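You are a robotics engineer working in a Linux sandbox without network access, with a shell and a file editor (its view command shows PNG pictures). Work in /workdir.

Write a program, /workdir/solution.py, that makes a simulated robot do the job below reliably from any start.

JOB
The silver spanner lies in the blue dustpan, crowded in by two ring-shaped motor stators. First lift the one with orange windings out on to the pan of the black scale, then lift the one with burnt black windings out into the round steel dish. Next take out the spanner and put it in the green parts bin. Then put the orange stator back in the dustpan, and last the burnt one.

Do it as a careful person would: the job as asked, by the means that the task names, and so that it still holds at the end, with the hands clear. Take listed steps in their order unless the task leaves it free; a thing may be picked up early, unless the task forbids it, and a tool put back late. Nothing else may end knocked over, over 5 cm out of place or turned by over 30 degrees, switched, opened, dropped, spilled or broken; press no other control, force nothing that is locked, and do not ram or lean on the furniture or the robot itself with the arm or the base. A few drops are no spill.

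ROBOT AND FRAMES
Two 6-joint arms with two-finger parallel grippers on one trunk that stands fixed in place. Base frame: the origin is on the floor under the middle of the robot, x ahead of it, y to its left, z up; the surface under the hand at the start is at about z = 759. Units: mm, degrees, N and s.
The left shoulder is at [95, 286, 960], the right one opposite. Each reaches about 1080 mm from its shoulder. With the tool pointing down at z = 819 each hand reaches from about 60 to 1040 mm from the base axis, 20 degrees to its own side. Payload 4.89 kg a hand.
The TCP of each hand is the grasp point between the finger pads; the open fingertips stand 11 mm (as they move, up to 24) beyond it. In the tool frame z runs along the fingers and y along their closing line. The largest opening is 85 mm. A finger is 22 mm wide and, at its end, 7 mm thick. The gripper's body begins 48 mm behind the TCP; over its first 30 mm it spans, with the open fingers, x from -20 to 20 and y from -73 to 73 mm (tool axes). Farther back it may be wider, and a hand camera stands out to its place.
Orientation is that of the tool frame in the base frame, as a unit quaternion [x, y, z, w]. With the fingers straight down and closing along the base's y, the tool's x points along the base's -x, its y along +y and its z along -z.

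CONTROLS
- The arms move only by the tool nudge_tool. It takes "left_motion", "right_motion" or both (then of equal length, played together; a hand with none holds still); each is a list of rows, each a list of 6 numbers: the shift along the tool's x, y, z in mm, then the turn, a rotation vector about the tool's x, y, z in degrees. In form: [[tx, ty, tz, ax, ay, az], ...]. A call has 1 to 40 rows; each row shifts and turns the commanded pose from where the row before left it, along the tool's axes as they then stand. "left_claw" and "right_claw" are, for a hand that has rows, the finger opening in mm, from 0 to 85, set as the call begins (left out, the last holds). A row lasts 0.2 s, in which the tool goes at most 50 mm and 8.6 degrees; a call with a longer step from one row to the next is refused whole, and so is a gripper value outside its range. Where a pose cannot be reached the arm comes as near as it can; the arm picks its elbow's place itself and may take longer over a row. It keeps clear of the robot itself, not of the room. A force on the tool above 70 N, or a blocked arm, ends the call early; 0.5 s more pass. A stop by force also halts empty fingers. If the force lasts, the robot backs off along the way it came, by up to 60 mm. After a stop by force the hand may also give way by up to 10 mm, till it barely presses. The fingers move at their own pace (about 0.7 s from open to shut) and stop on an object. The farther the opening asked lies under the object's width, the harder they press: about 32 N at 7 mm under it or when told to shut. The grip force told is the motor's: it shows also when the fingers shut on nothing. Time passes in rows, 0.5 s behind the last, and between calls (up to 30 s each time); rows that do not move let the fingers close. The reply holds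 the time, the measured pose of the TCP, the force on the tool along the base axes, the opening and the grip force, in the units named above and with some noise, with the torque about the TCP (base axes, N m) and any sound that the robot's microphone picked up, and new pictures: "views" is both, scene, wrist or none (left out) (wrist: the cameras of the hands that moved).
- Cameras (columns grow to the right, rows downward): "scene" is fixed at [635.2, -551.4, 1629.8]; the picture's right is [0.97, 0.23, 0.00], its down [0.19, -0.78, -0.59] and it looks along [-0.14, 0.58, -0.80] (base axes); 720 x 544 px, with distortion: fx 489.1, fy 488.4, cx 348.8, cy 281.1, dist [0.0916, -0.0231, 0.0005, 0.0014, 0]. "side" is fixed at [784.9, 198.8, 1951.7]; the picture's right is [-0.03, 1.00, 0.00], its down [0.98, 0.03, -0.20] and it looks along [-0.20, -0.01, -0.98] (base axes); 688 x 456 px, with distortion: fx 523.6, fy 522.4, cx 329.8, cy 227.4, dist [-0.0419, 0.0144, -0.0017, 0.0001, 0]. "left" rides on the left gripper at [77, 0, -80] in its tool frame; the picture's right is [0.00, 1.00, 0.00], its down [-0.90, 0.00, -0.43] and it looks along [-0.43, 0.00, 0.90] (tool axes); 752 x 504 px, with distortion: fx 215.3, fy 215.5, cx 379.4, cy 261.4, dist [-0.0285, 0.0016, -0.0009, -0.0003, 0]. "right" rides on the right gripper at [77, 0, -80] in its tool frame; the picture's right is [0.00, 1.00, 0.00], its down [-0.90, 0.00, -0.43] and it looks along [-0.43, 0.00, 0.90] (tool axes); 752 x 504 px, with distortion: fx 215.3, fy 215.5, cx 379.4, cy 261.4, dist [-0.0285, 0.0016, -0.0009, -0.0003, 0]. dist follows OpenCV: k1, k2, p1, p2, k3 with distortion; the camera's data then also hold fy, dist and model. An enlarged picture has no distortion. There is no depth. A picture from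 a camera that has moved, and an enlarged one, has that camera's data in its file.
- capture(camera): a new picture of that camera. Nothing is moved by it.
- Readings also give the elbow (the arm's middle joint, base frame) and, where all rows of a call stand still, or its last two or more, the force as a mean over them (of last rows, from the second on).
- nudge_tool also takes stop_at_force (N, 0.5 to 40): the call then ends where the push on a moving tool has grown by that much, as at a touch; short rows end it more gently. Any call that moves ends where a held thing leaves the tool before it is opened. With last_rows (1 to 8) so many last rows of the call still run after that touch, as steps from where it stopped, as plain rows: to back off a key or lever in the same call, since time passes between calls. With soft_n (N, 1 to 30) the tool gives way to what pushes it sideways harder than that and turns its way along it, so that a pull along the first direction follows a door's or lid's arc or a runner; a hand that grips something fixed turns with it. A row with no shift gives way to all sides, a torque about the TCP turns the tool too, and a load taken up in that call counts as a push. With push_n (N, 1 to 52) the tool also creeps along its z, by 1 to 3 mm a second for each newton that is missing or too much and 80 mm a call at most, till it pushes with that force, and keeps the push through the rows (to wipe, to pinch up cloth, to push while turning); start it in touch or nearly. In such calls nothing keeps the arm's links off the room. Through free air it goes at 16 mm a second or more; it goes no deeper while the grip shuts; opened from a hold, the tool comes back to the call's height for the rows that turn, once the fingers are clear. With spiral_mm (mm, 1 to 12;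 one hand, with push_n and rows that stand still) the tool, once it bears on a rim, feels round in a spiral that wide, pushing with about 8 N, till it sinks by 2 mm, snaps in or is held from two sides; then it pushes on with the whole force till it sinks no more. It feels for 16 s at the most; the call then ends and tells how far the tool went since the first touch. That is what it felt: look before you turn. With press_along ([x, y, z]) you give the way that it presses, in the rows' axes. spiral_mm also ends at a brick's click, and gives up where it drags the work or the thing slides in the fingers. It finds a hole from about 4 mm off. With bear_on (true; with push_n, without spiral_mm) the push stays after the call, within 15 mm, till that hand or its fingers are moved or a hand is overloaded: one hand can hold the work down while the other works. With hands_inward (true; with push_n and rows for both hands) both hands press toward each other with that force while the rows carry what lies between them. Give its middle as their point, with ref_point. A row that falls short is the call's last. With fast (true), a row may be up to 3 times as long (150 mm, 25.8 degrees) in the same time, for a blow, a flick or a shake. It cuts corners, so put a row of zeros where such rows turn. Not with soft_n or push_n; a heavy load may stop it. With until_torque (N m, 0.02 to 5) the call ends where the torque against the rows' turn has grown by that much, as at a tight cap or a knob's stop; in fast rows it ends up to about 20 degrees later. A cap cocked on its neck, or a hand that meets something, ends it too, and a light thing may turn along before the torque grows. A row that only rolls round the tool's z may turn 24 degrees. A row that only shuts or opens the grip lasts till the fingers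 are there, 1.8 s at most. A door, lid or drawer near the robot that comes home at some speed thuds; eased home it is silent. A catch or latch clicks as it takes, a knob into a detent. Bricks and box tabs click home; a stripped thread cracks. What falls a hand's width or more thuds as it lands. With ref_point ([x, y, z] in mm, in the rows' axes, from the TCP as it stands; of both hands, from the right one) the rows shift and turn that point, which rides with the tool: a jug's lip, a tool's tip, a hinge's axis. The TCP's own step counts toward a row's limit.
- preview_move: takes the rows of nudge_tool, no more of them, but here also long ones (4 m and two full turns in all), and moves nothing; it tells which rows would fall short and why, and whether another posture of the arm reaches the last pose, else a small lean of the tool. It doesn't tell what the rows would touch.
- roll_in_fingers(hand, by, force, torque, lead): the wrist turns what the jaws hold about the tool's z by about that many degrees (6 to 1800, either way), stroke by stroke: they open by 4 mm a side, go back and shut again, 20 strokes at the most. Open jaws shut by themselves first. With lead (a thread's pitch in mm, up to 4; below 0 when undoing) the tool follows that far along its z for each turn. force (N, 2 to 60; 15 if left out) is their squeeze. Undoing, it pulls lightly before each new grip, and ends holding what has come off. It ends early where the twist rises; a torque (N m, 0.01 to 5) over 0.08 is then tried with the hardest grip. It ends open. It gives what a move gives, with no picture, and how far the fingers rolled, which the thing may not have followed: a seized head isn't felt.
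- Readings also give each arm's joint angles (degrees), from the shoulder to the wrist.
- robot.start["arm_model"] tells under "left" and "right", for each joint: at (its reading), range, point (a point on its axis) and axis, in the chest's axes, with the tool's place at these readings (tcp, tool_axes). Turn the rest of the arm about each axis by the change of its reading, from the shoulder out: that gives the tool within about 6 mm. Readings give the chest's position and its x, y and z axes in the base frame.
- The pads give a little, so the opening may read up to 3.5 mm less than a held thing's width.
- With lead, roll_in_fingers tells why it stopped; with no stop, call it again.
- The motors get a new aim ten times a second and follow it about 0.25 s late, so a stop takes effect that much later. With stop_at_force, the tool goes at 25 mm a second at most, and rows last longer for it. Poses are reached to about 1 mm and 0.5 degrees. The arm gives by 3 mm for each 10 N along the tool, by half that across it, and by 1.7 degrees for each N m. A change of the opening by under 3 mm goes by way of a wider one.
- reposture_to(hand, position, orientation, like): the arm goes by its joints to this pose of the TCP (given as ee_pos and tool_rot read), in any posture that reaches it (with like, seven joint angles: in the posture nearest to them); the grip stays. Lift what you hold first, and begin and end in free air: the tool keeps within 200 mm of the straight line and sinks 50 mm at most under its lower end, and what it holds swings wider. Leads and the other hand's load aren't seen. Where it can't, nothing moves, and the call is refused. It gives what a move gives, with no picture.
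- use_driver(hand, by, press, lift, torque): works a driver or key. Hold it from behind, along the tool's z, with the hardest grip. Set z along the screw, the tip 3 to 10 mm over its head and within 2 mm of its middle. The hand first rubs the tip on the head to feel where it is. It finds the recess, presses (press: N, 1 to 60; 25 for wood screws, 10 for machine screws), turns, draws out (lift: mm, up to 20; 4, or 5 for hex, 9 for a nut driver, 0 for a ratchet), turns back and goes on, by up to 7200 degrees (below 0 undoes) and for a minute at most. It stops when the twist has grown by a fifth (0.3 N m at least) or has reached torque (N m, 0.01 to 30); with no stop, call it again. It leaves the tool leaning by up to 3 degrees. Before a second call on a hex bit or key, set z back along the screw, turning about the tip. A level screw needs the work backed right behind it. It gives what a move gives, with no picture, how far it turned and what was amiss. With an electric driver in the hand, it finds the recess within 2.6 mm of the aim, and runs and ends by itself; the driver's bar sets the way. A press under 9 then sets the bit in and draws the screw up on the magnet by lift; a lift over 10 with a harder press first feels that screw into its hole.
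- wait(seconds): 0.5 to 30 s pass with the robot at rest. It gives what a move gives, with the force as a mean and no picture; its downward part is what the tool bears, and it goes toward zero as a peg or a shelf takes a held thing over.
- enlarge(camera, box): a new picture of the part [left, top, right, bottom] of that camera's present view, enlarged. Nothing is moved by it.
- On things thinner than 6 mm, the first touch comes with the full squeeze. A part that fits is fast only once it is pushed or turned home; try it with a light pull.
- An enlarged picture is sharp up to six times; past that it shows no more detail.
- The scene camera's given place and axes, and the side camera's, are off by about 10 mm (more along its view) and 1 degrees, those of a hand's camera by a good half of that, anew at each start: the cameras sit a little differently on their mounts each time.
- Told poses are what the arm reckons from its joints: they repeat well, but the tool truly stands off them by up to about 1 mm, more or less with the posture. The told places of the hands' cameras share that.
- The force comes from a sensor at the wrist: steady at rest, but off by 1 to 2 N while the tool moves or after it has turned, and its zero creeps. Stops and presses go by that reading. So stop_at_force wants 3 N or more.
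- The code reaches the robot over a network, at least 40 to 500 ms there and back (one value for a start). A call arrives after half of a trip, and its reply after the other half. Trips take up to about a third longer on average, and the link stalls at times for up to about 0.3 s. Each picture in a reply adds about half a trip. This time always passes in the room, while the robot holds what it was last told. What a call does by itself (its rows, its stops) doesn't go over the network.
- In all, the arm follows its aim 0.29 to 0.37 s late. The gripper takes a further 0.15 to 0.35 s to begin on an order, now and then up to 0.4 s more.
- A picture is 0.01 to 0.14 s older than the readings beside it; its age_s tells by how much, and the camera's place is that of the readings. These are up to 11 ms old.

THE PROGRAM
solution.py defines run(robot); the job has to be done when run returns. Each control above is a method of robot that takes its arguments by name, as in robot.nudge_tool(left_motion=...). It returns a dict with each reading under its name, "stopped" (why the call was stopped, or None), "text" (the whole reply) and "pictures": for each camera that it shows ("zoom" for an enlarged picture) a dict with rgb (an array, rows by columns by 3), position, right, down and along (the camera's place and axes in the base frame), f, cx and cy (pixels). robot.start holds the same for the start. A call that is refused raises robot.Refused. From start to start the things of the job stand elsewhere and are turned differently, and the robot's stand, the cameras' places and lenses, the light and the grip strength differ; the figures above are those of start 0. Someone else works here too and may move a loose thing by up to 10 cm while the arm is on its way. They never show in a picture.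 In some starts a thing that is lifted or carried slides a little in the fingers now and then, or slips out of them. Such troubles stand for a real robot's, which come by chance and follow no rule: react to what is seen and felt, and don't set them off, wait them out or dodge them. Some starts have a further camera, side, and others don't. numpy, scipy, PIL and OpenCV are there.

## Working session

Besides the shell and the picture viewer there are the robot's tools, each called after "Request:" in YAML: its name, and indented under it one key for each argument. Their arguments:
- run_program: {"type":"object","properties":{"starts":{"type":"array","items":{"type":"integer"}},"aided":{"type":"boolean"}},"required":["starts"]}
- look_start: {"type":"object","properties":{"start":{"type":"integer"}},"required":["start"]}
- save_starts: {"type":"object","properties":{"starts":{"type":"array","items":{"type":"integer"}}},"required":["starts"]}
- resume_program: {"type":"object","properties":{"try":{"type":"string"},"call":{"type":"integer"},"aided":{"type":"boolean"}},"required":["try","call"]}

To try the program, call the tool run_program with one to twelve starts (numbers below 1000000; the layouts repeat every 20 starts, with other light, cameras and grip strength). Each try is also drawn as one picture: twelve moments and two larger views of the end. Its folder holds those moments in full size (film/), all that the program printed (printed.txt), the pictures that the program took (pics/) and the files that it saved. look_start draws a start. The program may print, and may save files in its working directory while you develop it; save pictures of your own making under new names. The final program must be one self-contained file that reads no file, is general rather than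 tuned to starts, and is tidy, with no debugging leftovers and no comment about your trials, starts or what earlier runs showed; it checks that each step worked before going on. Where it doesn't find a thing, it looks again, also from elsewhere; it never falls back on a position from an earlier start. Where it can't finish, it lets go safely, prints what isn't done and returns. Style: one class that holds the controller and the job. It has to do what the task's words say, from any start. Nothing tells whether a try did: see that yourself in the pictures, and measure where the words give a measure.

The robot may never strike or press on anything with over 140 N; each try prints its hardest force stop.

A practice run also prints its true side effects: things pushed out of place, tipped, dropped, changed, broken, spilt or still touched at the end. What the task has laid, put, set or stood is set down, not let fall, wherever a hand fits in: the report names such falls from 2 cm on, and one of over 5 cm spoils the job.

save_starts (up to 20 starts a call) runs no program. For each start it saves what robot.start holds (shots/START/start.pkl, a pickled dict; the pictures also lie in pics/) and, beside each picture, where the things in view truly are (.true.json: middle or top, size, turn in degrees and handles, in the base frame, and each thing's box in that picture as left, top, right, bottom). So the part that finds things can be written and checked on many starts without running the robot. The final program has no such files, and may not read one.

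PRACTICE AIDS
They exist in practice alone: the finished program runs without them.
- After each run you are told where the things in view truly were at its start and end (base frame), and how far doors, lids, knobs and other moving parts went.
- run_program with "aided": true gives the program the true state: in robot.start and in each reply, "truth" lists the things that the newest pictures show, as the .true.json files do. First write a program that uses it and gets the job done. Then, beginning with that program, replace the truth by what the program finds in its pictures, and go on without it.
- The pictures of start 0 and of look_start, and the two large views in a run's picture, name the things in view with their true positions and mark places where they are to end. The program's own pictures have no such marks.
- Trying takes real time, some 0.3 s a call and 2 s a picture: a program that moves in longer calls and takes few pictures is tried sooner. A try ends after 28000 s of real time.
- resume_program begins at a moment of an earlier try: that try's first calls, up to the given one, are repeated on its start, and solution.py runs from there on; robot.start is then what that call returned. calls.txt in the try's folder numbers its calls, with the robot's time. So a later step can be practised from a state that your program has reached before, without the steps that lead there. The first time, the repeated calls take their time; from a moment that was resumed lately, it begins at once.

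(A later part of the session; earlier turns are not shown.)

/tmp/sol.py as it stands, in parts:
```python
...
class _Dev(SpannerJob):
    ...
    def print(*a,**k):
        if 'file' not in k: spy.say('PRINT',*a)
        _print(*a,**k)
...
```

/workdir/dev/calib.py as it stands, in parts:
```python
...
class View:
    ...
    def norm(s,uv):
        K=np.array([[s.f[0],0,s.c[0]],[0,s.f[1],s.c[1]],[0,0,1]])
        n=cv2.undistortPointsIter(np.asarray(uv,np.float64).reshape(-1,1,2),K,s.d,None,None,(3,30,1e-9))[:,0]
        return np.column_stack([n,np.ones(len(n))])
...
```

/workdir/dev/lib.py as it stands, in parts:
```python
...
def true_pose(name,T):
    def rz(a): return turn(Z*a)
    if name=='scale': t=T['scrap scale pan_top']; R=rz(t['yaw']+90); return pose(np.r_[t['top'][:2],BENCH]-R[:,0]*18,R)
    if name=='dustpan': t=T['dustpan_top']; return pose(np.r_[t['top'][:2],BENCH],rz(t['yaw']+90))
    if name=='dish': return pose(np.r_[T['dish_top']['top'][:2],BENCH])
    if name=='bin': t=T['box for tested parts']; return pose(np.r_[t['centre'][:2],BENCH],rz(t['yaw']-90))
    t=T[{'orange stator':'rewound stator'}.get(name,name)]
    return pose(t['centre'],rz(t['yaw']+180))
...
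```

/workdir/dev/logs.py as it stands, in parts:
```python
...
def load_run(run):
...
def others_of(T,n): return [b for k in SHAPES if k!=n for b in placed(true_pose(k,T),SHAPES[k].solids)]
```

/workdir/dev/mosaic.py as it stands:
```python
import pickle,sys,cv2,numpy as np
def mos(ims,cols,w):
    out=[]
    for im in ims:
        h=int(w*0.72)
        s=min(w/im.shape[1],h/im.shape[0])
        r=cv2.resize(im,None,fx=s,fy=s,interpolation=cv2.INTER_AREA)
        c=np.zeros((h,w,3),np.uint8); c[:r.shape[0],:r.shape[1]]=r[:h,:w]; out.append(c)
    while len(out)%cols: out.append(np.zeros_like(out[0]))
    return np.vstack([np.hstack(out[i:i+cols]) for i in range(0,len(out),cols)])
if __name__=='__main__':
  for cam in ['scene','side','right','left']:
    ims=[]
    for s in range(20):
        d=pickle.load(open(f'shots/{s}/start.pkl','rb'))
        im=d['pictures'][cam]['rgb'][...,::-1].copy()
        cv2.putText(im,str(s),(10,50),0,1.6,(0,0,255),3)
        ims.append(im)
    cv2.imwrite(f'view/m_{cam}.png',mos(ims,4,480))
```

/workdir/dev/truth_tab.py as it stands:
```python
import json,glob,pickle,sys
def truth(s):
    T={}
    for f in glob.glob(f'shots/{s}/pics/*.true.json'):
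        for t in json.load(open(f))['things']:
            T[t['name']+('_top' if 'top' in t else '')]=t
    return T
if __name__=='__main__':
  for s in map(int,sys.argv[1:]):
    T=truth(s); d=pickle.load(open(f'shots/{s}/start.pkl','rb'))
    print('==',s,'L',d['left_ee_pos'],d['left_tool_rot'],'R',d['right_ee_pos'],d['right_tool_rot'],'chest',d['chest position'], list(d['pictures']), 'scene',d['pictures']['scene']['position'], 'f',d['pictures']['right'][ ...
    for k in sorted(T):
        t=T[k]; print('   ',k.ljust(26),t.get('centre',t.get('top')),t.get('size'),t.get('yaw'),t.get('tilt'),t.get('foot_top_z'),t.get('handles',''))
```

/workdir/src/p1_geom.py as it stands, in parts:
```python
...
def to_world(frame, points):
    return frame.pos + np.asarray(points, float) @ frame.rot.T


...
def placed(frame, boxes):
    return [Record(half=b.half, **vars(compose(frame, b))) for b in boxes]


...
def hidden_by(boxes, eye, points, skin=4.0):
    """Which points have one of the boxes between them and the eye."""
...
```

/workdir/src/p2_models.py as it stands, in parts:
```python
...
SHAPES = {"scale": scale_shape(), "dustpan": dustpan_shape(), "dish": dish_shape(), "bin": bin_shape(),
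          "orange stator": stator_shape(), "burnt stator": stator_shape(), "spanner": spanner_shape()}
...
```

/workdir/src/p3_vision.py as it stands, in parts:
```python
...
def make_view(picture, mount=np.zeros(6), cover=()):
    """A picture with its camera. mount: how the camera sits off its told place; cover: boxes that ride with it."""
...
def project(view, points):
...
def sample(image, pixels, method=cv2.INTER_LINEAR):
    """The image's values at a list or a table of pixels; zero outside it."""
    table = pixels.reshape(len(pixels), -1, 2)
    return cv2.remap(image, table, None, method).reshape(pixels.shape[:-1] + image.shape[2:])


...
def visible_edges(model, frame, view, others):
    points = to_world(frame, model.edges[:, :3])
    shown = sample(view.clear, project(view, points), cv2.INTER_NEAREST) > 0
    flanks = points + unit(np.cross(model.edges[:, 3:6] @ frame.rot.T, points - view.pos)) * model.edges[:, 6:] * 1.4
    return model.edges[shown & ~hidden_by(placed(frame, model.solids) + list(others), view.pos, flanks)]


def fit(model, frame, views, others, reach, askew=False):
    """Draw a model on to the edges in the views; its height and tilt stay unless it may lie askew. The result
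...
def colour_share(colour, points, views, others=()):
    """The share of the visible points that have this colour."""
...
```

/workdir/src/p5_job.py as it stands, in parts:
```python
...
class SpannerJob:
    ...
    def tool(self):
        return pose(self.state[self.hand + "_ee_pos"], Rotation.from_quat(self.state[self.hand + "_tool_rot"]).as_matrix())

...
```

```bash
cd /workdir && sed -n 300,600p src/p5*
```

```text
    def calibrate_camera(self):
        """Look at the dustpan from all round, to learn how the working hand's camera sits. Gives the views."""
        middle, side = self.things["dustpan"].pos, self.SIDES[self.hand]
        views = []
        for x, y, z, facing, lean in ((-130, 240, 100, 0, 0), (-130, 130, 10, -45, 20), (-50, 60, 10, 0, -12),
                                      (-170, 0, 0, 0, 28), (-130, -70, 10, 40, 15),
                                      (-110, 60, 60, -25, 0), (-90, 150, 0, -70, 10), (-100, 0, 80, 25, 10)):
            if self.go_to(pose([middle[0] + x, middle[1] + y * side, self.CRUISE + z], hand_turned(facing * side, lean))):
                views.append(self.wide_view())
            if len(views) >= 5:
                self.mounts[self.hand], support = calibrate(views, around(middle + X * 50, 270, 450))
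                if support > 120:
                    return [remounted(view, self.mounts[self.hand]) for view in views]
        print(f"The {self.hand} hand's camera could not be calibrated.")
        return []

    def survey(self):
        """Calibrate both hand cameras and find all the things."""
        if not self.find_dustpan():
            print("The dustpan is nowhere to be seen.")
            return False
        views = []
        self.use("right")
        for hand in ("left", "right"):
            self.use(hand)
            views.append(self.calibrate_camera())
            if not views[-1]:
                return False
        middle = self.things["dustpan"].pos
        for name, model in SHAPES.items():
            area = around(middle, 100) if model.loose or name == "dustpan" else around(middle + Y * 100, 200, 750)
            self.find(name, [views[0][0], views[0][2], views[1][0], views[1][2]], area)
        outline = np.vstack([corners(b) for b in placed(self.things["dustpan"], SHAPES["dustpan"].solids)])
        self.front, self.back = outline[:, 0].min(), outline[:, 0].max()
        return all(name in self.things or self.locate(name) for name in SHAPES)

    # ------------------------------------------------------------ planning

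    def lies_in(self, name, target):
        model, thing = SHAPES[target], self.things[name]
        off = to_local(self.things[target], thing.pos) - model.middle - Z * SHAPES[name].rest
        if name == "spanner":
            ends = to_local(self.things[target], to_world(thing, [X * 80, -X * 80]))
            return bool((abs(off[:2]) < model.room).all() and (abs(ends) < (125, 78, 135)).all() and off[2] < 70)
        return bool((abs(off[:2]) < model.room).all() and abs(off[2]) < 6 and slope(thing.rot[:, 2]) < 8)

    def strain(self, tool, points):
        """The cost of a pose of the hand: for a stretched arm, a far-turned wrist and reaching out to the back."""
        stretch = self.stretch(self.hand, at_height(tool, self.CRUISE))
        if stretch > self.FULL_STRETCH or abs(facing_of(tool)) > 130:
            return np.inf
        return (0.3 * max(0, stretch - self.EASY_STRETCH) + 0.02 * abs(facing_of(tool)) + 0.1 * slope(tool.rot[:, 2])
                + 0.2 * max(0, to_world(tool, points)[:, 0].max() - self.back))

    def crowding(self, obstacles, points):
        """The cost of the points being near the obstacles; infinite where they would touch."""
        clearance = distance_to(obstacles, points)
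        return np.inf if clearance < 1 else 3 * max(0, 6 - clearance) + 0.5 * max(0, self.AMPLE - clearance)

    def grasps(self, name):
        """Ways to grip a thing as it lies, the best first: (cost, the tool's pose in the thing's frame)."""
        thing, model = self.things[name], SHAPES[name]
        obstacles = self.solids(without=[name]) + [box((0, 2000), (-2000, 2000), (0, BENCH))]
        points = surface_points(hand_solids(model.opening))
        options = []
        if name == "spanner":
            tip = fingertip(model.opening)
            for facing, lean, along in itertools.product((0, 180), (0, 12, -12, 24, -24), (0, -12, 12, -25, 25)):
                rot = hand_turned(facing, lean)
                options.append((0.3 * abs(along), pose(X * (along - 3) - Z * model.rest - rot[:, 2] * tip, rot), 11))
        else:
            for facing, lean, rise in itertools.product((0, 90, 180, 270), (0, 10, -10, 20, -20, 35, -35), (0, 4, 8)):
                options.append((rise + 0.05 * abs(lean), pose(Z * rise, hand_turned(facing, lean)), 0))
        rated = []
        for cost, grasp, spare in options:
            tool = compose(thing, grasp)
            cost += self.strain(tool, points)
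            if cost < np.inf:
                cost += self.crowding(obstacles, to_world(tool, points) + Z * spare)
            if cost < np.inf:
                rated.append((cost, grasp))
        return sorted(rated, key=lambda option: option[0])

    def seat(self, name, target, grasp, planned=None):
        """The best pose of the tool for setting the thing down in the target with this grasp: (cost, pose).
        A planned pose is kept unless another is clearly better."""
        frame, model, thing = self.things[target], SHAPES[target], SHAPES[name]
        obstacles = self.solids(without=[name])
        points = np.vstack([surface_points(hand_solids(thing.opening)), to_local(grasp, surface_points(thing.solids))])
        home = self.homes[name] if target == "dustpan" else model.middle
        facing = facing_of(compose(self.things[name], grasp))
        offsets = [0 * X] + [turn(Z * angle) @ X * reach for reach in (4, 8, 16, 30, 50, 75, 100) for angle in range(0, 360, 45)]
        options = [(self.strain(planned, points[::7]) - 6, planned)] if planned else []
        for offset, yaw in itertools.product(offsets, range(0, 360, model.seat_turn)):
            spot = np.array([*(home + offset)[:2], model.middle[2] + thing.rest])
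            if (abs(spot - model.middle)[:2] < model.room - 8).all():
                tool = compose(compose(frame, pose(spot, turn(Z * yaw))), grasp)
                options.append((0.4 * np.linalg.norm(offset) + 0.02 * abs(facing_of(tool) - facing) + self.strain(tool, points[::7]), tool))
        best = (np.inf, None)
        for cost, tool in sorted(options, key=lambda option: option[0]):
            if cost >= best[0]:
                break
            cost += self.crowding(obstacles, to_world(tool, points) + Z * (self.AMPLE + 2))
            if cost < best[0]:
                best = (cost, tool)
        return best

    def plan(self, name, target):
        """The best grasp with which the thing can be both picked up and set down in the target, and its seat."""
        first = self.nearer_hand([self.things[name].pos, self.things[target].pos])
        for hand in sorted(self.SIDES, key=lambda hand: hand != first):
            self.use(hand)
            plans = []
            for cost, grasp in self.grasps(name):
                if len(plans) < 3 or cost < sorted(plan[0] for plan in plans)[0] and len(plans) < 12:
                    seat_cost, seat = self.seat(name, target, grasp)
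                    if seat:
                        plans.append((cost + seat_cost, grasp, seat))
            for _, grasp, seat in sorted(plans, key=lambda plan: plan[0]):
                pick = compose(self.things[name], grasp)
                if self.can_follow(self.way_to(pick) + [at_height(pick, self.CRUISE), at_height(seat, self.CRUISE), seat]):
                    return Record(grasp=grasp, seat=seat)
        print(f"No hand fits round the {name} as it lies and takes it to the {target}.")
        return None

    def route(self, start, goal):
        """Poses for carrying the load from the start to above the goal: low, and over as few things as may be."""
        heights = height_map(self.solids(), margin=18)
        load = surface_points(placed(self.load.frame, SHAPES[self.load.name].solids), 20)
        points = np.vstack([load, surface_points(hand_solids(self.width()), 20)])
        along = goal.pos[1] - start.pos[1]
        routes = []
        for lane in np.arange(self.front + 40, max(start.pos[0], goal.pos[0], self.front + 40) + 10, 10):
            bends = [shifted(end, [lane - end.pos[0], np.sign(way) * min(abs(lane - end.pos[0]), abs(along) / 3), 0])
                     for end, way in ((start, along), (goal, -along))]
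            poses = [start] + trace(start, bends + [goal], 28)
            bodies = [to_world(at_height(tool, 0), points) for tool in poses]
            beneath = np.mean([heights(body[:len(load)]).max() - BENCH + 10 * max(0, body[:, 0].max() - self.back + 25) for body in bodies])
            length = np.linalg.norm(np.diff([tool.pos[:2] for tool in poses], axis=0), axis=1).sum()
            routes.append(((beneath + 20) * length, poses, bodies))
        _, poses, bodies = min(routes, key=lambda route: route[0])
        levels = [max((heights(body) - body[:, 2]).max() + 28, start.pos[2], goal.pos[2] + 28) for body in bodies]
        levels = np.maximum.accumulate([max(levels[index:index + 4]) for index in range(len(levels))])
        for index in range(len(levels) - 1, 0, -1):
            levels[index - 1] = max(levels[index - 1], levels[index] - 22)
        return [at_height(tool, level) for tool, level in zip(poses, levels)]

    # ------------------------------------------------------------ handling

    def holding(self):
        """Whether the load is still between the fingers. If not, it is to be looked for beneath them."""
        model = SHAPES[self.load.name]
        if 0.6 * model.width < self.width() < model.width + 9 and "left the tool" not in (self.state["stopped"] or ""):
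            return True
        print(f"The {self.load.name} is not in the fingers.")
        self.let_go()
        self.state.update(self.robot.wait(seconds=1.0))
        return False

    def let_go(self):
        """Open the fingers and draw them off the load."""
        load, self.load = self.load, None
        model = SHAPES[load.name]
        self.things[load.name] = self.laid_flat(load.name, compose(self.tool(), load.frame))
        self.move([], opening=model.opening, rest=3)
        self.back_off()

    def back_off(self):
        tool = self.tool()
        clear = shifted(tool, way_out(tool) * 30)
        self.move([shifted(tool, way_out(tool) * 8), clear, at_height(clear, max(clear.pos[2], self.CRUISE))], step=30)

    def pick(self, name, grasp):
        """Take a last look from just above the thing, feel down around it and grip it."""
        model, planned = SHAPES[name], self.things[name]
        tool = compose(planned, grasp)
        if not self.go_to(shifted(tool, way_out(tool) * self.HOVER), opening=max(model.opening, 45)):
            return False
        seen = self.find(name, [self.close_view(self.wide_view(), planned.pos)], None)
        if not seen or np.linalg.norm(self.things[name].pos - planned.pos) > 6:
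            print(f"The {name} is no longer seen where it was.")
            return False
        tool = compose(self.things[name], grasp)
        up = way_out(tool)
        self.move([shifted(tool, up * 55)], opening=model.opening, rest=1)
        if name == "spanner":
            touched = not self.move([shifted(tool, -up * 9)], step=3, stop_at_force=4)
            around_it = (self.tool().pos - tool.pos) @ up < 4.5
            if touched and around_it:
                self.move([shifted(self.tool(), up * 1.0)])
        else:
            self.move([tool], step=4, stop_at_force=6)
            around_it = (self.tool().pos - tool.pos) @ up < 5
        if not around_it:
            print(f"The fingers met something on their way down to the {name}.")
            self.back_off()
            return False
        self.move([], opening=0, rest=3)
        self.load = Record(name=name, frame=relative(self.tool(), self.things[name]), origin=self.tool())
        self.load.frame.pos[1] = 0
        return self.holding()

    def carry(self, goal):
        """Bring the load to above the goal."""
        start = self.tool()
        lifted = shifted(start, way_out(start) * 8)
        poses = self.route(lifted, goal)
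        self.move([lifted] + trace(lifted, poses[:1], 20) + poses[1:], rest=2)
        return self.holding() and self.arrived(poses[-1])

    def set_down(self, goal):
        """From above the goal, feel down till the load stands, and let go. False if it was lost or met something too high up."""
        light = self.load.name == "spanner"
        z = self.tool().pos[2]
        self.move([at_height(goal, z), at_height(goal, min(z, goal.pos[2] + 50))], step=20, rest=1)
        if not self.holding():
            return False
        for force in (4, 8, 12) if light else (5, 5, 5):
            self.move([shifted(goal, -Z * 15)], step=4, stop_at_force=force)
            if not self.holding():
                return False
            if self.tool().pos[2] - goal.pos[2] < (10 if light else 22):
                self.let_go()
                return True
        print(f"The {self.load.name} met something on its way down.")
        return False

    def deliver(self, target, goal):
        """Carry the load to the target, look that this is still there, and set the load down in it."""
        name, grasp = self.load.name, relative(self.load.frame, pose(0 * X))
        for _ in range(4):
            if not (goal and self.carry(goal)):
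                break
            above, views, within = self.tool(), [self.wide_view()], relative(self.things[target], goal)
            if not self.find(target, views, around(self.things[target].pos, 130)):
                print(f"The {target} is no longer seen where it was.")
                break
            self.refresh(views, goal.pos, without=[target])
            goal = self.seat(name, target, grasp, compose(self.things[target], within))[1]
            if goal and np.linalg.norm((goal.pos - above.pos)[:2]) < 12 and abs(facing_of(goal) - facing_of(above)) < 20:
                if self.set_down(goal) or not self.load:
                    return
                self.move([above], step=20)
        if self.load:
            self.unsure.add(target)
            self.put_back()

    def put_back(self):
        """Set the load down again where it was picked up, or failing that on whatever is beneath it."""
        origin = self.load.origin
        if self.carry(origin) and self.set_down(origin) or not self.load:
            return
        self.move([at_height(self.tool(), BENCH)], step=3.6, stop_at_force=6)
        self.let_go()

    def transfer(self, name, target):
        """Bring a thing into the target, and see that it lies there."""
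        for attempt in range(self.ATTEMPTS + 1):
            if not ((target not in self.unsure or self.locate(target)) and self.locate(name)):
                return False
            if self.lies_in(name, target):
                return True
            self.homes.setdefault(name, to_local(self.things["dustpan"], self.things[name].pos))
            plan = self.plan(name, target) if attempt < self.ATTEMPTS else None
            if plan and self.pick(name, plan.grasp):
                self.deliver(target, plan.seat)
        return False

    # ------------------------------------------------------------ the job

    def run(self):
        undone = list(self.STEPS)
        try:
            if self.survey():
                while undone and self.transfer(*undone[0]):
                    print("Done: the {} to the {}.".format(*undone.pop(0)))
                if not undone:
                    undone = [step for step in self.STEPS[2:] if not (self.lies_in(*step) or self.transfer(*step))]
        except self.robot.Refused as refusal:
            print(f"The robot refused a call: {refusal}")
        if self.load:
            self.put_back()
        if self.hand:
            self.park()
        for name, target in undone:
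            print(f"Not done: the {name} to the {target}.")


def run(robot):
    SpannerJob(robot).run()
```

```bash
cd /workdir && cat dev/wrap.py dev/inj_drop.py dev/logs.py /tmp/t18.py dev/t_plan.py; ls runs /tmp/src_v1
```

```text
# ================= dev wrapper =================
import pickle as _pk, time as _time, traceback as _tb
_TN={'orange stator':'rewound stator','bin':'box for tested parts','scale':'scrap scale pan_top','dustpan':'dustpan_top','dish':'dish_top'}
def _true_pose(name,T):
    t=T.get(_TN.get(name,name))
    if t is None: return None
    rz=lambda a: turn(Z*a)
    if name=='scale': R=rz(t['yaw']+90); return pose(np.r_[t['top'][:2],BENCH]-R[:,0]*18,R)
    if name=='dustpan': return pose(np.r_[t['top'][:2],BENCH],rz(t['yaw']+90))
    if name=='dish': return pose(np.r_[t['top'][:2],BENCH])
    if name=='bin': return pose(np.r_[t['centre'][:2],BENCH],rz(t['yaw']-90))
    return pose(t['centre'],rz(t['yaw']+180))
class _Spy:
    def __init__(s,r):
        s.r=r; s.Refused=r.Refused; s.start=r.start; s.log=[('start',{},r.start)]; s.T={}; s.f=open('dev.txt','w'); s.t=0; s.job=None; s.hook=None; s.note(r.start)
    def say(s,*a): print(f'[{len(s.log):3d} {s.t:6.1f}]',*a,file=s.f,flush=True)
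    def note(s,o):
        s.t=o.get('time_s',s.t)
        for t in o.get('truth') or []:
            k=t['name']+('_top' if 'top' in t else ''); c=np.array(t.get('centre',t.get('top')))
            if k in s.T:
                c0=np.array(s.T[k].get('centre',s.T[k].get('top'))); held=s.job and s.job.load and _TN.get(s.job.load.name,s.job.load.name)==k
                if np.linalg.norm(c-c0)>4 and not held and c0[0]<960 and 'shield' not in k and 'bearing' not in k: s.say('EVENT moved',k,c0,'->',c,t['yaw'],t.get('tilt'))
            s.T[k]=t
    def __getattr__(s,n):
        def call(**k):
            if s.hook:
                o=s.hook(s,n,k)
                if o is not None: return o
            return s.raw(n,k)
        return call
    def raw(s,n,k):
        o=getattr(s.r,n)(**k); s.log.append((n,k,o)); s.note(o)
        h='left' if 'left_motion' in k else 'right'
        if n=='nudge_tool':
            s.say(' move',h[0],len(k[h+'_motion']),{a:b for a,b in k.items() if 'motion' not in a},o[h+'_ee_pos'],'w',o[h+'_width'],'F',o[h+'_force'],(o['stopped'] or '')[:75],*['SOUND '+str(o[x]) for x in o if 'sound' in x])
            j=s.job
            if j and j.load and o.get('truth'):
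                t=s.T[_TN.get(j.load.name,j.load.name)]; tool=pose(o[h+'_ee_pos'],Rotation.from_quat(o[h+'_tool_rot']).as_matrix())
                s.say('   inhand',np.round(to_local(tool,t['centre'])-j.load.frame.pos),'tilt',t['tilt'])
        if n=='preview_move': s.say(' preview',o['text'][:160].replace('\n',' '))
        return o
_print=print
class _Dev(SpannerJob):
    def find(s,name,views,area,in_depth=False):
        t0=_time.process_time(); s._q=[]; ok=super().find(name,views,area,in_depth); t=_true_pose(name,s.robot.T); f=s.things.get(name)
        q=sorted(s._q,key=lambda x:-x.quality); top=q[0] if q else None
        rival=next((x for x in q if np.linalg.norm(x.pos-top.pos)>12),None)
        msg=f'find {name} n{len(views)} {"deep" if in_depth else ""} {"OK" if ok else "MISS"} q {top.quality:.2f} rival {rival.quality if rival else 0:.2f} tried {len(q)}' if q else 'find none'
        if t and top: msg+=f' err {np.round(top.pos-t.pos,1)} yaw {wrap(heading(top.rot[:,0])-heading(t.rot[:,0]),SHAPES[name].period or 1e-3):.1f} tilt {slope(top.rot[:,2]):.0f}'+(' BAD' if ok and np.linalg.norm(top.pos-t.pos)>6 else '')
        elif top: msg+=f' at {np.round(top.pos,1)} yaw {heading(top.rot[:,0]):.0f} tilt {slope(top.rot[:,2]):.0f}'
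        s.robot.say(msg,f'{_time.process_time()-t0:.1f}s'); return ok
    def match(s,*a):
        f=super().match(*a); s._q.append(f); return f
    def calibrate_camera(s):
        v=super().calibrate_camera(); s.robot.say('mount',s.hand,np.round(s.mounts[s.hand],2),len(v)); return v
    def plan(s,name,target):
        t0=_time.process_time(); P=super().plan(name,target)
        if P:
            g=P.grasp
            p=compose(s.things[name],g); c,q=s.seat(name,target,g)
            s.robot.say('plan',name,target,s.hand,'grasp',np.round(g.pos),f'facing {facing_of(p):.0f} slope {slope(p.rot[:,2]):.0f} -> seat',np.round(q.pos),f'facing {facing_of(q):.0f} cost {c:.1f} {_time.process_time()-t0:.1f}s')
        return P
def run(robot):
    global print
    spy=_Spy(robot); job=_Dev(spy); spy.job=job
    def print(*a,**k):
        if 'file' not in k: spy.say('PRINT',*a)
        _print(*a,**k)
    if '_setup' in globals(): _setup(spy,job)
    try: job.run()
    except Exception: spy.say('CRASH',_tb.format_exc()); _print('CRASH',_tb.format_exc()[-600:])
    finally: _pk.dump(spy.log,open('log.pkl','wb'))

def _setup(spy,job):
    rng=np.random.default_rng(int(spy.start['pictures']['scene']['rgb'].astype(np.int64).sum())%100000)
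    st=Record(armed=False,seen=set())
    carry=job.carry; transfer=job.transfer
    def t(name,target): st.key=(name,target); return transfer(name,target)
    def c(goal):
        st.armed=st.key not in st.seen and rng.random()<0.7; st.seen.add(st.key); return carry(goal)
    job.carry=c; job.transfer=t
    def hook(s,n,k):
        if n=='nudge_tool' and st.armed:
            st.armed=False; h=job.hand; rows=k[h+'_motion']; cut=int(rng.integers(2,len(rows)-2))
            s.raw(n,{h+'_motion':rows[:cut]})
            s.say('INJECT drop',job.load.name,cut,'of',len(rows))
            w=SHAPES[job.load.name].width
            s.raw(n,{h+'_motion':[[0.]*6]*2,h+'_claw':min(85,w+12)})
            o=dict(s.raw(n,{h+'_motion':rows[cut:cut+1]+[[0.]*6]*2,h+'_claw':0 if w<50 else 85})); o['stopped']='stopped: the held thing left the tool'
            return o
    spy.hook=hook
"""Load the views of a dev run: list of Record(i,hand,kind,view,T,width,tool)"""
from lib import *
import re
def load_run(run):
    L=pickle.load(open(f'/workdir/runs/{run}/log.pkl','rb')); txt=open(f'/workdir/runs/{run}/dev.txt').read()
    M={h:np.array(m.split(),float) for h,m in re.findall(r'mount (\w+) \[(.*?)\]',txt)}
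    st={};T={};out=[]
    for i,(n,k,o) in enumerate(L):
        if 'right_ee_pos' in o: st=o
        for x in o.get('truth') or []: T=dict(T); T[x['name']+('_top' if 'top' in x else '')]=x
        if n in('capture','enlarge') and k['camera'] in M:
            h=k['camera']; tool=pose(st[h+'_ee_pos'],Rotation.from_quat(st[h+'_tool_rot']).as_matrix()); w=float(np.clip(st[h+'_width'],0,85))
            out.append(Record(i=i+1,hand=h,kind=n,args=(list(o['pictures'].values())[0],M[h],placed(tool,hand_solids(w)[:8])),T=T,width=w,tool=tool))
    return out
def others_of(T,n): return [b for k in SHAPES if k!=n for b in placed(true_pose(k,T),SHAPES[k].solids)]
import sys,os; sys.path.insert(0,'dev')
from logs import *
KEY={'orange stator':'rewound stator'}
class R: start={}
class J(SpannerJob):
    def match(s,*a): f=super().match(*a); s.q.append(f); return f
for run in sys.argv[1:]:
    A=load_run(run); done=set()
    D=[(A[k-1],A[k]) for k in range(len(A)) if A[k].kind=='enlarge' and A[k].width>80]
    for (wa,a),(wb,b) in zip(D,D[1:]):
        if b.i-a.i!=3 or np.linalg.norm(a.tool.pos-b.tool.pos)<85 or abs(a.tool.pos[2]-b.tool.pos[2])>3: continue
        mid=(a.tool.pos+b.tool.pos)/2+[10,0,0]
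        for n in('orange stator','burnt stator','spanner'):
            t=a.T[KEY.get(n,n)]; c=np.array(t['centre']); key=(n,tuple(np.round(c/5)))
            if np.linalg.norm((c-mid)[:2])>(45 if t['tilt']<3 else 130) or (key in done and t['tilt']<3) or (key,tuple(np.round(mid/40))) in done: continue
            if n=='spanner' and a.T['burnt stator']['centre'][2]<790 : continue
            done.add(key); done.add((key,tuple(np.round(mid/40)))); out=f'{run[-3:]} {a.i} {n[:6]} z{c[2]:.0f} t{t["tilt"]} off {np.linalg.norm((c-mid)[:2]):.0f}'
            for V,ar in(([make_view(*a.args),make_view(*b.args)],around(mid,110)),([make_view(*wa.args),make_view(*wb.args)],around(mid,200,260))):
                j=J(R); j.q=[]; j.things={k:true_pose(k,a.T) for k in SHAPES if k!=n}
                t0=time.time(); ok=j.find(n,V,ar,True); f=best_of(j.q)
                riv=max([x.quality for x in j.q if np.linalg.norm(x.pos-c)>15],default=0)
                out+=f' | {ok:d} q {f.quality:.2f} riv {riv:.2f} e {np.linalg.norm(f.pos-c):.1f} t {slope(f.rot[:,2]):.0f} {time.time()-t0:.1f}s'
            print(out,flush=True)
import sys; sys.path.insert(0,'dev')
from lib import *
class R:
    def preview_move(s,**k): return {'text':''}
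for s in map(int,sys.argv[1:]):
    r=R(); r.start=pickle.load(open(f'shots/{s}/start.pkl','rb')); T=truth(s); j=SpannerJob(r); j.park=lambda:None
    j.things={n:true_pose(n,T) for n in SHAPES}; c=j.things['dustpan'].pos; j.front,j.back=c[0]-123,c[0]+123
    out=[]
    for n,t in j.STEPS:
        j.homes.setdefault(n,to_local(j.things['dustpan'],j.things[n].pos)); t0=time.time()
        g=j.plan(n,t)
        if not g: out.append('NONE'); break
        g=g.grasp; p=compose(j.things[n],g); cost,q=j.seat(n,t,g); t1=time.time()
        j.state[j.hand+'_width']=SHAPES[n].width; j.load=Record(name=n,frame=relative(p,j.things[n]))
        pts=np.vstack([surface_points(hand_solids(SHAPES[n].width),20),surface_points(placed(j.load.frame,SHAPES[n].solids),20)])
        W=np.array([w.pos for w in j.route(p,q)])
        j.things[n]=compose(q,j.load.frame); j.load=None
        off=to_local(j.things[t],j.things[n].pos)
        out.append(f"{j.hand[0]} {facing_of(p):.0f}/{slope(p.rot[:,2]):.0f}>{facing_of(q):.0f} ({off[0]:.0f},{off[1]:.0f}) c{cost:.0f} ln{W[len(W)//2,0]-c[0]:.0f} z{W[0,2]:.0f}-{W[-1,2]:.0f} {t1-t0:.1f}/{time.time()-t1:.1f}")
    print(s,' | '.join(out))
/tmp/src_v1:
p1_geom.py
p2_models.py
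p3_vision.py
p4_calib.py
p5_job.py

runs:
002_start0
003_start0
004_start1
004_start13
004_start19
004_start2
004_start4
004_start6
004_start7
004_start9
005_start0
006_start0
007_start100
007_start107
008_start101
008_start103
008_start105
008_start108
008_start110
008_start112
008_start115
008_start117
009_start102
009_start103
009_start110
009_start111
009_start114
009_start116
009_start118
009_start119
010_start120
010_start121
010_start123
010_start124
010_start126
010_start129
010_start133
010_start139
```

```bash
cd /workdir && cat dev/lib.py && cat > /tmp/t19.py <<'E'
import sys,os; sys.path.insert(0,'dev')
from logs import *
KEY={'orange stator':'rewound stator'}
import glob
res={}
for run in sorted(os.listdir('runs')):
    if run[:3] not in ('008','009','010'): continue
    A=load_run(run)
    row={}
    for a in A[::2]+A[1::6]:
        if a.width<80 and a.kind=='enlarge': continue
        v=None
        for n in('orange stator','burnt stator'):
            t=a.T.get(KEY.get(n,n))
            if not t or t['tilt']>3 or t['centre'][2]>800: continue
            if np.linalg.norm((np.array(t['centre'])-a.tool.pos)[:2])>200 or a.tool.pos[2]<920: continue
            try: oth=others_of(a.T,n)
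            except Exception: continue
            v=v or make_view(*a.args)
            m=SHAPES[n]; g=true_pose(n,a.T)
            if len(visible_edges(m,g,v,oth))<m.in_view*len(m.edges): continue
            f=fit(m,g,[v],oth,2.5)
            pts=to_world(f,m.patches[0][1]); cover=oth+placed(f,m.solids)
            row.setdefault((n[:5],a.kind[:3]),[]).append((f.quality,colour_share('warm',pts,[v],cover),colour_share('copper',pts,[v],cover)))
    print(run[-3:],' | '.join(f"{k[0][0]}{k[1][0]} q {np.min(x,0)[0]:.2f}-{np.max(x,0)[0]:.2f} w {np.min(x,0)[1]:.2f}-{np.max(x,0)[1]:.2f} c {np.min(x,0)[2]:.2f}-{np.max(x,0)[2]:.2f}" for k,x in sorted(row.items())),flush=True)
E
time python /tmp/t19.py
```

```text
import pickle,sys,time,glob
for f in sorted(glob.glob('/workdir/src/p[1-5]*.py')): exec(compile(open(f).read(),f,'exec'))
np.set_printoptions(precision=1,suppress=True,linewidth=200)
from truth_tab import truth
from mosaic import mos
import cal2
def true_pose(name,T):
    def rz(a): return turn(Z*a)
    if name=='scale': t=T['scrap scale pan_top']; R=rz(t['yaw']+90); return pose(np.r_[t['top'][:2],BENCH]-R[:,0]*18,R)
    if name=='dustpan': t=T['dustpan_top']; return pose(np.r_[t['top'][:2],BENCH],rz(t['yaw']+90))
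    if name=='dish': return pose(np.r_[T['dish_top']['top'][:2],BENCH])
    if name=='bin': t=T['box for tested parts']; return pose(np.r_[t['centre'][:2],BENCH],rz(t['yaw']-90))
    t=T[{'orange stator':'rewound stator'}.get(name,name)]
    return pose(t['centre'],rz(t['yaw']+180))
def err(name,f,t):
    m=SHAPES[name]; return f"d {f.pos-t.pos} yaw {wrap(heading(f.rot[:,0])-heading(t.rot[:,0]),m.period or 1e-3):5.1f} tilt {slope(f.rot[:,2]):4.1f} q {getattr(f,'quality',0):.2f} sh {getattr(f,'share',0):.2f}"
def draw(view,model,frame,im=None,others=(),crop=None):
    if im is None: im=view.rgb[...,::-1].copy()
    e=visible_edges(model,frame,view,others)
    if len(e):
        P=to_world(frame,e[:,:3]); n,off,w=match_edges(view,P,e[:,3:6]@frame.rot.T,e[:,6],1.0)
        for p,k in zip(project(view,P+n*e[:,6:]),w): cv2.circle(im,(int(p[0]*8),int(p[1]*8)),10,(0,255,0) if k>.4 else (0,0,255),-1,cv2.LINE_AA,3)
    return im
_c={}
def load_old(s):
    """views of the first aided runs: list of (tag,hand,view,truth)"""
    L=pickle.load(open(f'/workdir/runs/004_start{s}/log.pkl','rb'))
    fix={h:cal2.calibrate([cal2.View(o['pictures'][h]) for t,o in L if t.startswith('cal') or t=='start'],(420,1000,-650,900))[0] for h in('right','left')}
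    T=truth(s); out=[]; last={}
    for t,o in L:
        if 'right_ee_pos' in o: last=o
        for x in o.get('truth') or []: T=dict(T); T[x['name']+('_top' if 'top' in x else '')]=x
        for c,p in o.get('pictures',{}).items():
            h=min(('left','right'),key=lambda h:np.linalg.norm(np.array(last[h+'_ee_pos'])-p['position']))
            if c in('scene','side'): continue
            tool=pose(last[h+'_ee_pos'],Rotation.from_quat(last[h+'_tool_rot']).as_matrix())
            cover=placed(tool,hand_solids(min(85,last[h+'_width']))[:8])
            out.append((t,h,(p,fix[h],cover),T))
    return out
101 bc q 0.50-0.77 w 0.74-0.87 c 0.00-0.00 | be q 0.67-0.70 w 0.87-0.93 c 0.00-0.02 | oc q 0.63-0.71 w 0.92-1.00 c 0.80-0.90 | oe q 0.66-0.75 w 0.94-0.99 c 0.59-0.66
103 bc q 0.47-0.81 w 0.41-0.63 c 0.00-0.00 | be q 0.66-0.69 w 0.51-0.62 c 0.00-0.01 | oc q 0.61-0.68 w 0.92-0.99 c 0.79-0.88 | oe q 0.72-0.76 w 0.93-0.97 c 0.62-0.67
105 bc q 0.48-0.74 w 0.47-0.80 c 0.00-0.00 | be q 0.67-0.68 w 0.67-0.74 c 0.00-0.01 | oc q 0.51-0.67 w 0.91-1.00 c 0.71-0.84 | oe q 0.67-0.72 w 0.91-0.98 c 0.49-0.68
108 bc q 0.45-0.76 w 0.73-0.90 c 0.00-0.00 | be q 0.64-0.68 w 0.88-0.91 c 0.00-0.03 | oc q 0.49-0.65 w 0.91-1.00 c 0.77-0.88 | oe q 0.62-0.73 w 0.94-0.99 c 0.50-0.62
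110 bc q 0.49-0.79 w 0.48-0.76 c 0.00-0.00 | be q 0.58-0.69 w 0.79-0.84 c 0.00-0.01 | oc q 0.61-0.67 w 0.91-0.98 c 0.81-0.88 | oe q 0.69-0.72 w 0.97-0.98 c 0.64-0.64
112 bc q 0.41-0.78 w 0.19-0.61 c 0.00-0.00 | be q 0.65-0.68 w 0.49-0.70 c 0.00-0.01 | oc q 0.48-0.67 w 0.90-0.99 c 0.71-0.80 | oe q 0.63-0.74 w 0.88-1.00 c 0.47-0.61
115 bc q 0.53-0.75 w 0.47-0.89 c 0.00-0.00 | be q 0.64-0.71 w 0.86-0.92 c 0.00-0.01 | oc q 0.52-0.67 w 0.91-1.00 c 0.80-0.87 | oe q 0.64-0.74 w 0.94-0.96 c 0.54-0.67
117 bc q 0.50-0.78 w 0.60-0.77 c 0.00-0.00 | be q 0.68-0.72 w 0.74-0.82 c 0.00-0.01 | oc q 0.59-0.69 w 0.91-1.00 c 0.74-0.83 | oe q 0.67-0.75 w 0.94-0.99 c 0.53-0.62
102 bc q 0.54-0.76 w 0.55-0.86 c 0.00-0.00 | be q 0.70-0.73 w 0.60-0.69 c 0.00-0.02 | oc q 0.63-0.71 w 0.90-1.00 c 0.76-0.88 | oe q 0.66-0.76 w 0.77-0.99 c 0.52-0.68
103 bc q 0.47-0.79 w 0.38-0.62 c 0.00-0.00 | be q 0.66-0.72 w 0.56-0.69 c 0.00-0.02 | oc q 0.56-0.72 w 0.87-0.99 c 0.73-0.84 | oe q 0.64-0.75 w 0.79-0.95 c 0.51-0.69
110 bc q 0.48-0.78 w 0.45-0.81 c 0.00-0.00 | be q 0.54-0.69 w 0.80-0.92 c 0.00-0.01 | oc q 0.60-0.70 w 0.91-0.98 c 0.80-0.89 | oe q 0.68-0.77 w 0.92-0.97 c 0.59-0.67
111 bc q 0.45-0.80 w 0.25-0.58 c 0.00-0.00 | be q 0.66-0.72 w 0.53-0.72 c 0.00-0.01 | oc q 0.55-0.72 w 0.83-0.99 c 0.69-0.82 | oe q 0.65-0.75 w 0.85-0.98 c 0.50-0.62
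114 bc q 0.47-0.79 w 0.47-0.70 c 0.00-0.00 | be q 0.66-0.69 w 0.65-0.76 c 0.00-0.01 | oc q 0.62-0.71 w 0.89-0.99 c 0.79-0.90 | oe q 0.63-0.74 w 0.92-0.99 c 0.55-0.73
116 bc q 0.45-0.75 w 0.53-0.94 c 0.00-0.00 | be q 0.64-0.67 w 0.73-0.79 c 0.00-0.01 | oc q 0.49-0.70 w 0.89-0.99 c 0.79-0.90 | oe q 0.63-0.73 w 0.92-1.00 c 0.54-0.79
118 bc q 0.50-0.80 w 0.24-0.51 c 0.00-0.00 | be q 0.68-0.70 w 0.43-0.48 c 0.00-0.00 | oc q 0.58-0.71 w 0.85-0.96 c 0.71-0.81 | oe q 0.62-0.77 w 0.72-0.89 c 0.52-0.62
119 bc q 0.49-0.78 w 0.37-0.53 c 0.00-0.00 | be q 0.66-0.69 w 0.53-0.58 c 0.00-0.00 | oc q 0.55-0.66 w 0.87-0.99 c 0.62-0.76 | oe q 0.64-0.74 w 0.77-0.97 c 0.43-0.61
120 bc q 0.47-0.78 w 0.22-0.43 c 0.00-0.00 | be q 0.66-0.66 w 0.45-0.51 c 0.00-0.01 | oc q 0.52-0.67 w 0.86-1.00 c 0.72-0.88 | oe q 0.67-0.74 w 0.81-0.93 c 0.54-0.65
121 bc q 0.41-0.76 w 0.39-0.89 c 0.00-0.00 | be q 0.61-0.72 w 0.55-0.94 c 0.00-0.02 | oc q 0.58-0.69 w 0.91-0.99 c 0.75-0.84 | oe q 0.71-0.73 w 0.94-0.97 c 0.58-0.59
123 bc q 0.48-0.76 w 0.22-0.58 c 0.00-0.00 | be q 0.65-0.70 w 0.46-0.58 c 0.00-0.00 | oc q 0.55-0.71 w 0.89-0.97 c 0.63-0.81 | oe q 0.72-0.77 w 0.90-0.93 c 0.60-0.68
124 bc q 0.26-0.78 w 0.27-0.67 c 0.00-0.00 | be q 0.52-0.65 w 0.51-0.73 c 0.00-0.00 | oc q 0.60-0.71 w 0.87-0.99 c 0.76-0.86 | oe q 0.63-0.77 w 0.84-0.99 c 0.51-0.69
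126 bc q 0.45-0.78 w 0.62-0.77 c 0.00-0.00 | be q 0.64-0.67 w 0.79-0.82 c 0.00-0.01 | oc q 0.55-0.67 w 0.91-0.98 c 0.74-0.84 | oe q 0.61-0.75 w 0.94-1.00 c 0.51-0.60
129 bc q 0.43-0.79 w 0.75-0.90 c 0.00-0.00 | be q 0.66-0.71 w 0.88-0.95 c 0.00-0.01 | oc q 0.61-0.69 w 0.90-1.00 c 0.78-0.90 | oe q 0.64-0.74 w 0.93-1.00 c 0.49-0.69
133 bc q 0.40-0.79 w 0.11-0.47 c 0.00-0.00 | be q 0.65-0.68 w 0.46-0.52 c 0.00-0.01 | oc q 0.49-0.70 w 0.87-0.97 c 0.64-0.78 | oe q 0.66-0.73 w 0.77-0.92 c 0.47-0.62
139 bc q 0.50-0.79 w 0.72-0.85 c 0.00-0.00 | be q 0.65-0.68 w 0.90-0.90 c 0.00-0.01 | oc q 0.57-0.67 w 0.92-1.00 c 0.79-0.90 | oe q 0.66-0.75 w 0.96-0.99 c 0.58-0.67
real	1m12.768s
user	0m47.602s
sys	0m26.340s
```

```bash
cd /workdir && cat dev/mosaic.py; cat > /tmp/t20.py <<'E'
import sys,os; sys.path.insert(0,'dev')
from logs import *
ims=[]
for run in ('010_start133','009_start118','010_start139'):
    A=load_run(run); n='burnt stator'
    for kind in('capture','enlarge'):
        for a in A:
            t=a.T.get(n)
            if t and a.kind==kind and a.width>80 and np.linalg.norm((np.array(t['centre'])-a.tool.pos)[:2])<70:
                ims.append(cv2.resize(a.args[0]['rgb'][...,::-1],(640,430))); break
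cv2.imwrite('view/b1.png',np.vstack([np.hstack(ims[i:i+2]) for i in (0,2,4)]))
E
python /tmp/t20.py
```

```text
import pickle,sys,cv2,numpy as np
def mos(ims,cols,w):
    out=[]
    for im in ims:
        h=int(w*0.72)
        s=min(w/im.shape[1],h/im.shape[0])
        r=cv2.resize(im,None,fx=s,fy=s,interpolation=cv2.INTER_AREA)
        c=np.zeros((h,w,3),np.uint8); c[:r.shape[0],:r.shape[1]]=r[:h,:w]; out.append(c)
    while len(out)%cols: out.append(np.zeros_like(out[0]))
    return np.vstack([np.hstack(out[i:i+cols]) for i in range(0,len(out),cols)])
if __name__=='__main__':
  for cam in ['scene','side','right','left']:
    ims=[]
    for s in range(20):
        d=pickle.load(open(f'shots/{s}/start.pkl','rb'))
        im=d['pictures'][cam]['rgb'][...,::-1].copy()
        cv2.putText(im,str(s),(10,50),0,1.6,(0,0,255),3)
        ims.append(im)
    cv2.imwrite(f'view/m_{cam}.png',mos(ims,4,480))
```

View /workdir/view/b1.png

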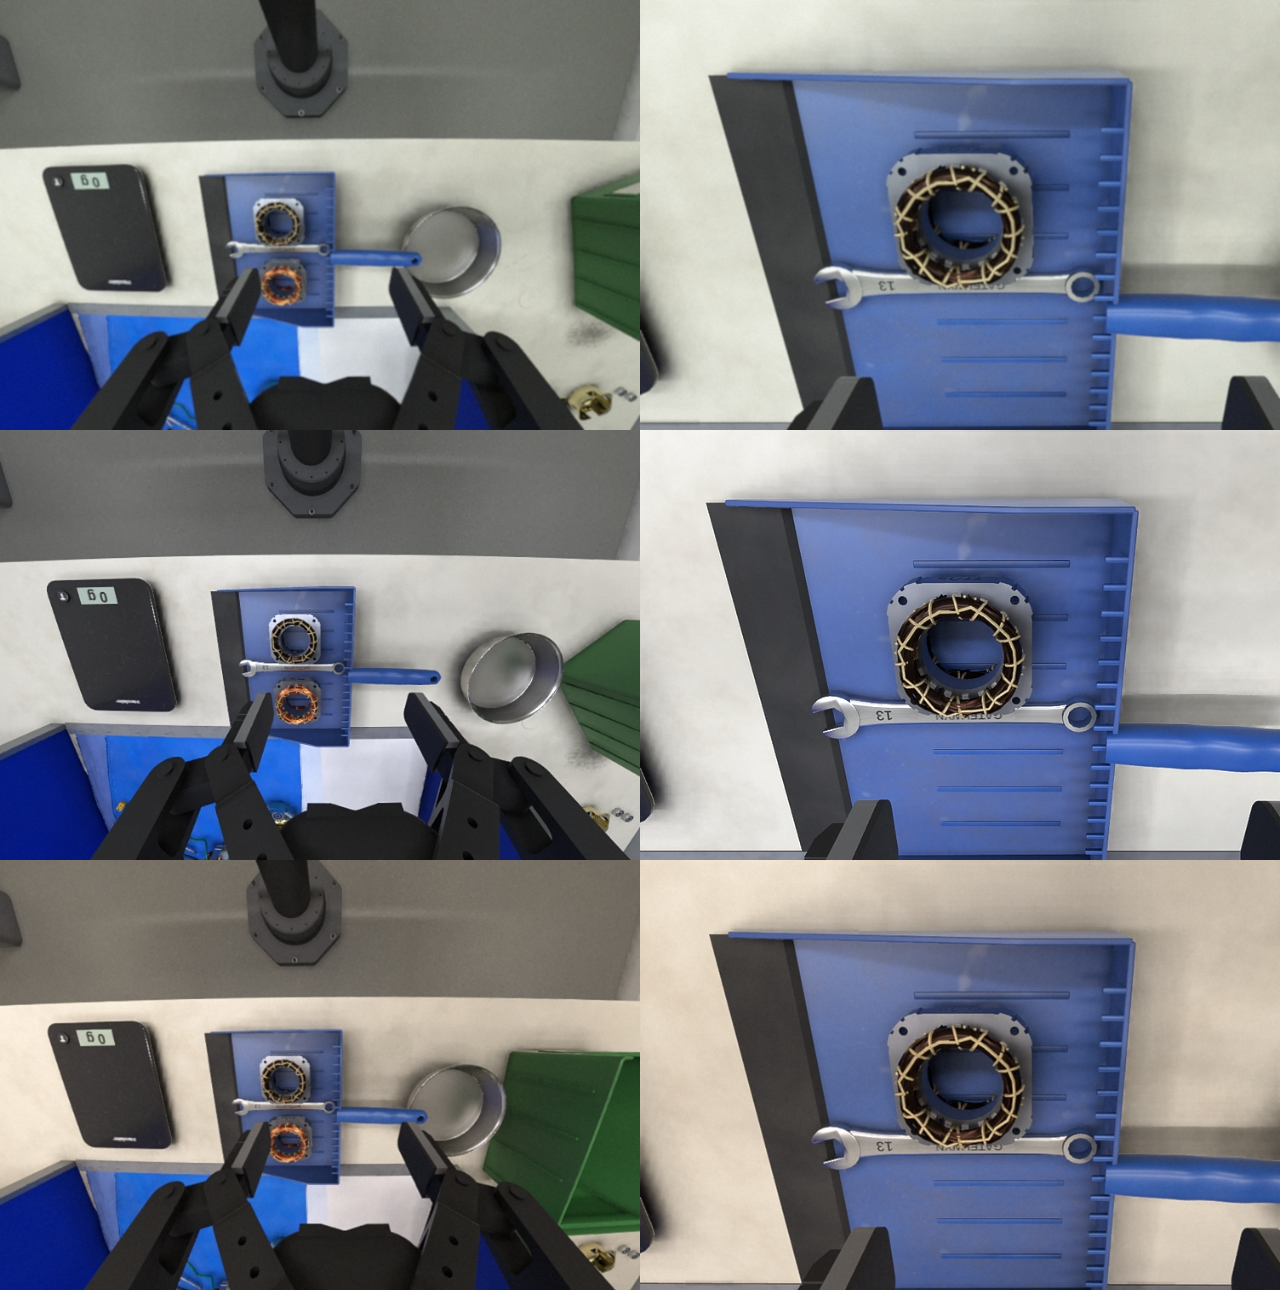

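```bash
cd /workdir && cat > /tmp/t21.py <<'E'
import sys,os; sys.path.insert(0,'dev')
from logs import *
n='burnt stator'; m=SHAPES[n]
V=[lambda r,g,b:(r-b>0.28*(r+12))&(r>g), lambda r,g,b:(r-b>0.2*(r+12))&(r>g-4), lambda r,g,b:(r-b>0.2*(r+12))&(r>g*0.92), lambda r,g,b:(r-b>0.15*(r+12))&(r>g*0.92)]
for run in ('008_start112','009_start111','009_start118','010_start120','010_start123','010_start133','010_start139','008_start108'):
    A=load_run(run); row={}; bg=[]
    for a in A:
        if a.width<80 and a.kind=='enlarge': continue
        t=a.T.get(n)
        if not t or t['tilt']>3 or t['centre'][2]>800: continue
        if np.linalg.norm((np.array(t['centre'])-a.tool.pos)[:2])>200 or a.tool.pos[2]<920: continue
        try: oth=others_of(a.T,n)
        except Exception: continue
        v=make_view(*a.args); g=true_pose(n,a.T)
        if len(visible_edges(m,g,v,oth))<m.in_view*len(m.edges): continue
        f=fit(m,g,[v],oth,2.5)
        pts=to_world(f,m.patches[0][1]); cover=oth+placed(f,m.solids)
        px=project(v,pts); sh=(sample(v.clear,px,cv2.INTER_NEAREST)>0)&~hidden_by(cover,v.pos,pts)
        c=np.moveaxis(sample(v.rgb,px)[sh]*np.float32(v.gain),-1,0)
        row.setdefault(a.kind[:3],[]).append([x(*c).mean() for x in V])
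        if a.kind=='capture':
            c=np.moveaxis(v.rgb[180:340,100:650]*np.float32(v.gain),-1,0); bg.append([x(*c).mean() for x in V])
    print(run[-3:],*[f'{k} {np.round(np.min(x,0)*100)}' for k,x in row.items()],'bg',np.round(np.max(bg,0)*100),flush=True)
E
time python /tmp/t21.py
```

```text
112 cap [19. 72. 72. 81.] enl [48. 89. 89. 90.] bg [3. 3. 3. 4.]
111 cap [25. 66. 66. 79.] enl [46. 85. 85. 91.] bg [3. 4. 4. 4.]
118 cap [24. 62. 62. 78.] enl [43. 86. 86. 89.] bg [3. 3. 3. 4.]
120 cap [14. 73. 73. 83.] enl [45. 88. 88. 90.] bg [2. 3. 3. 3.]
123 cap [22. 76. 76. 84.] enl [46. 89. 89. 91.] bg [2. 3. 3. 3.]
133 cap [ 9. 67. 67. 81.] enl [46. 89. 89. 91.] bg [2. 3. 3. 4.]
139 cap [71. 87. 87. 88.] enl [90. 91. 91. 91.] bg [ 3.  4.  4. 19.]
108 cap [70. 88. 88. 90.] enl [88. 91. 91. 91.] bg [ 4.  4.  4. 21.]
real	0m14.295s
user	0m12.981s
sys	0m1.901s
```

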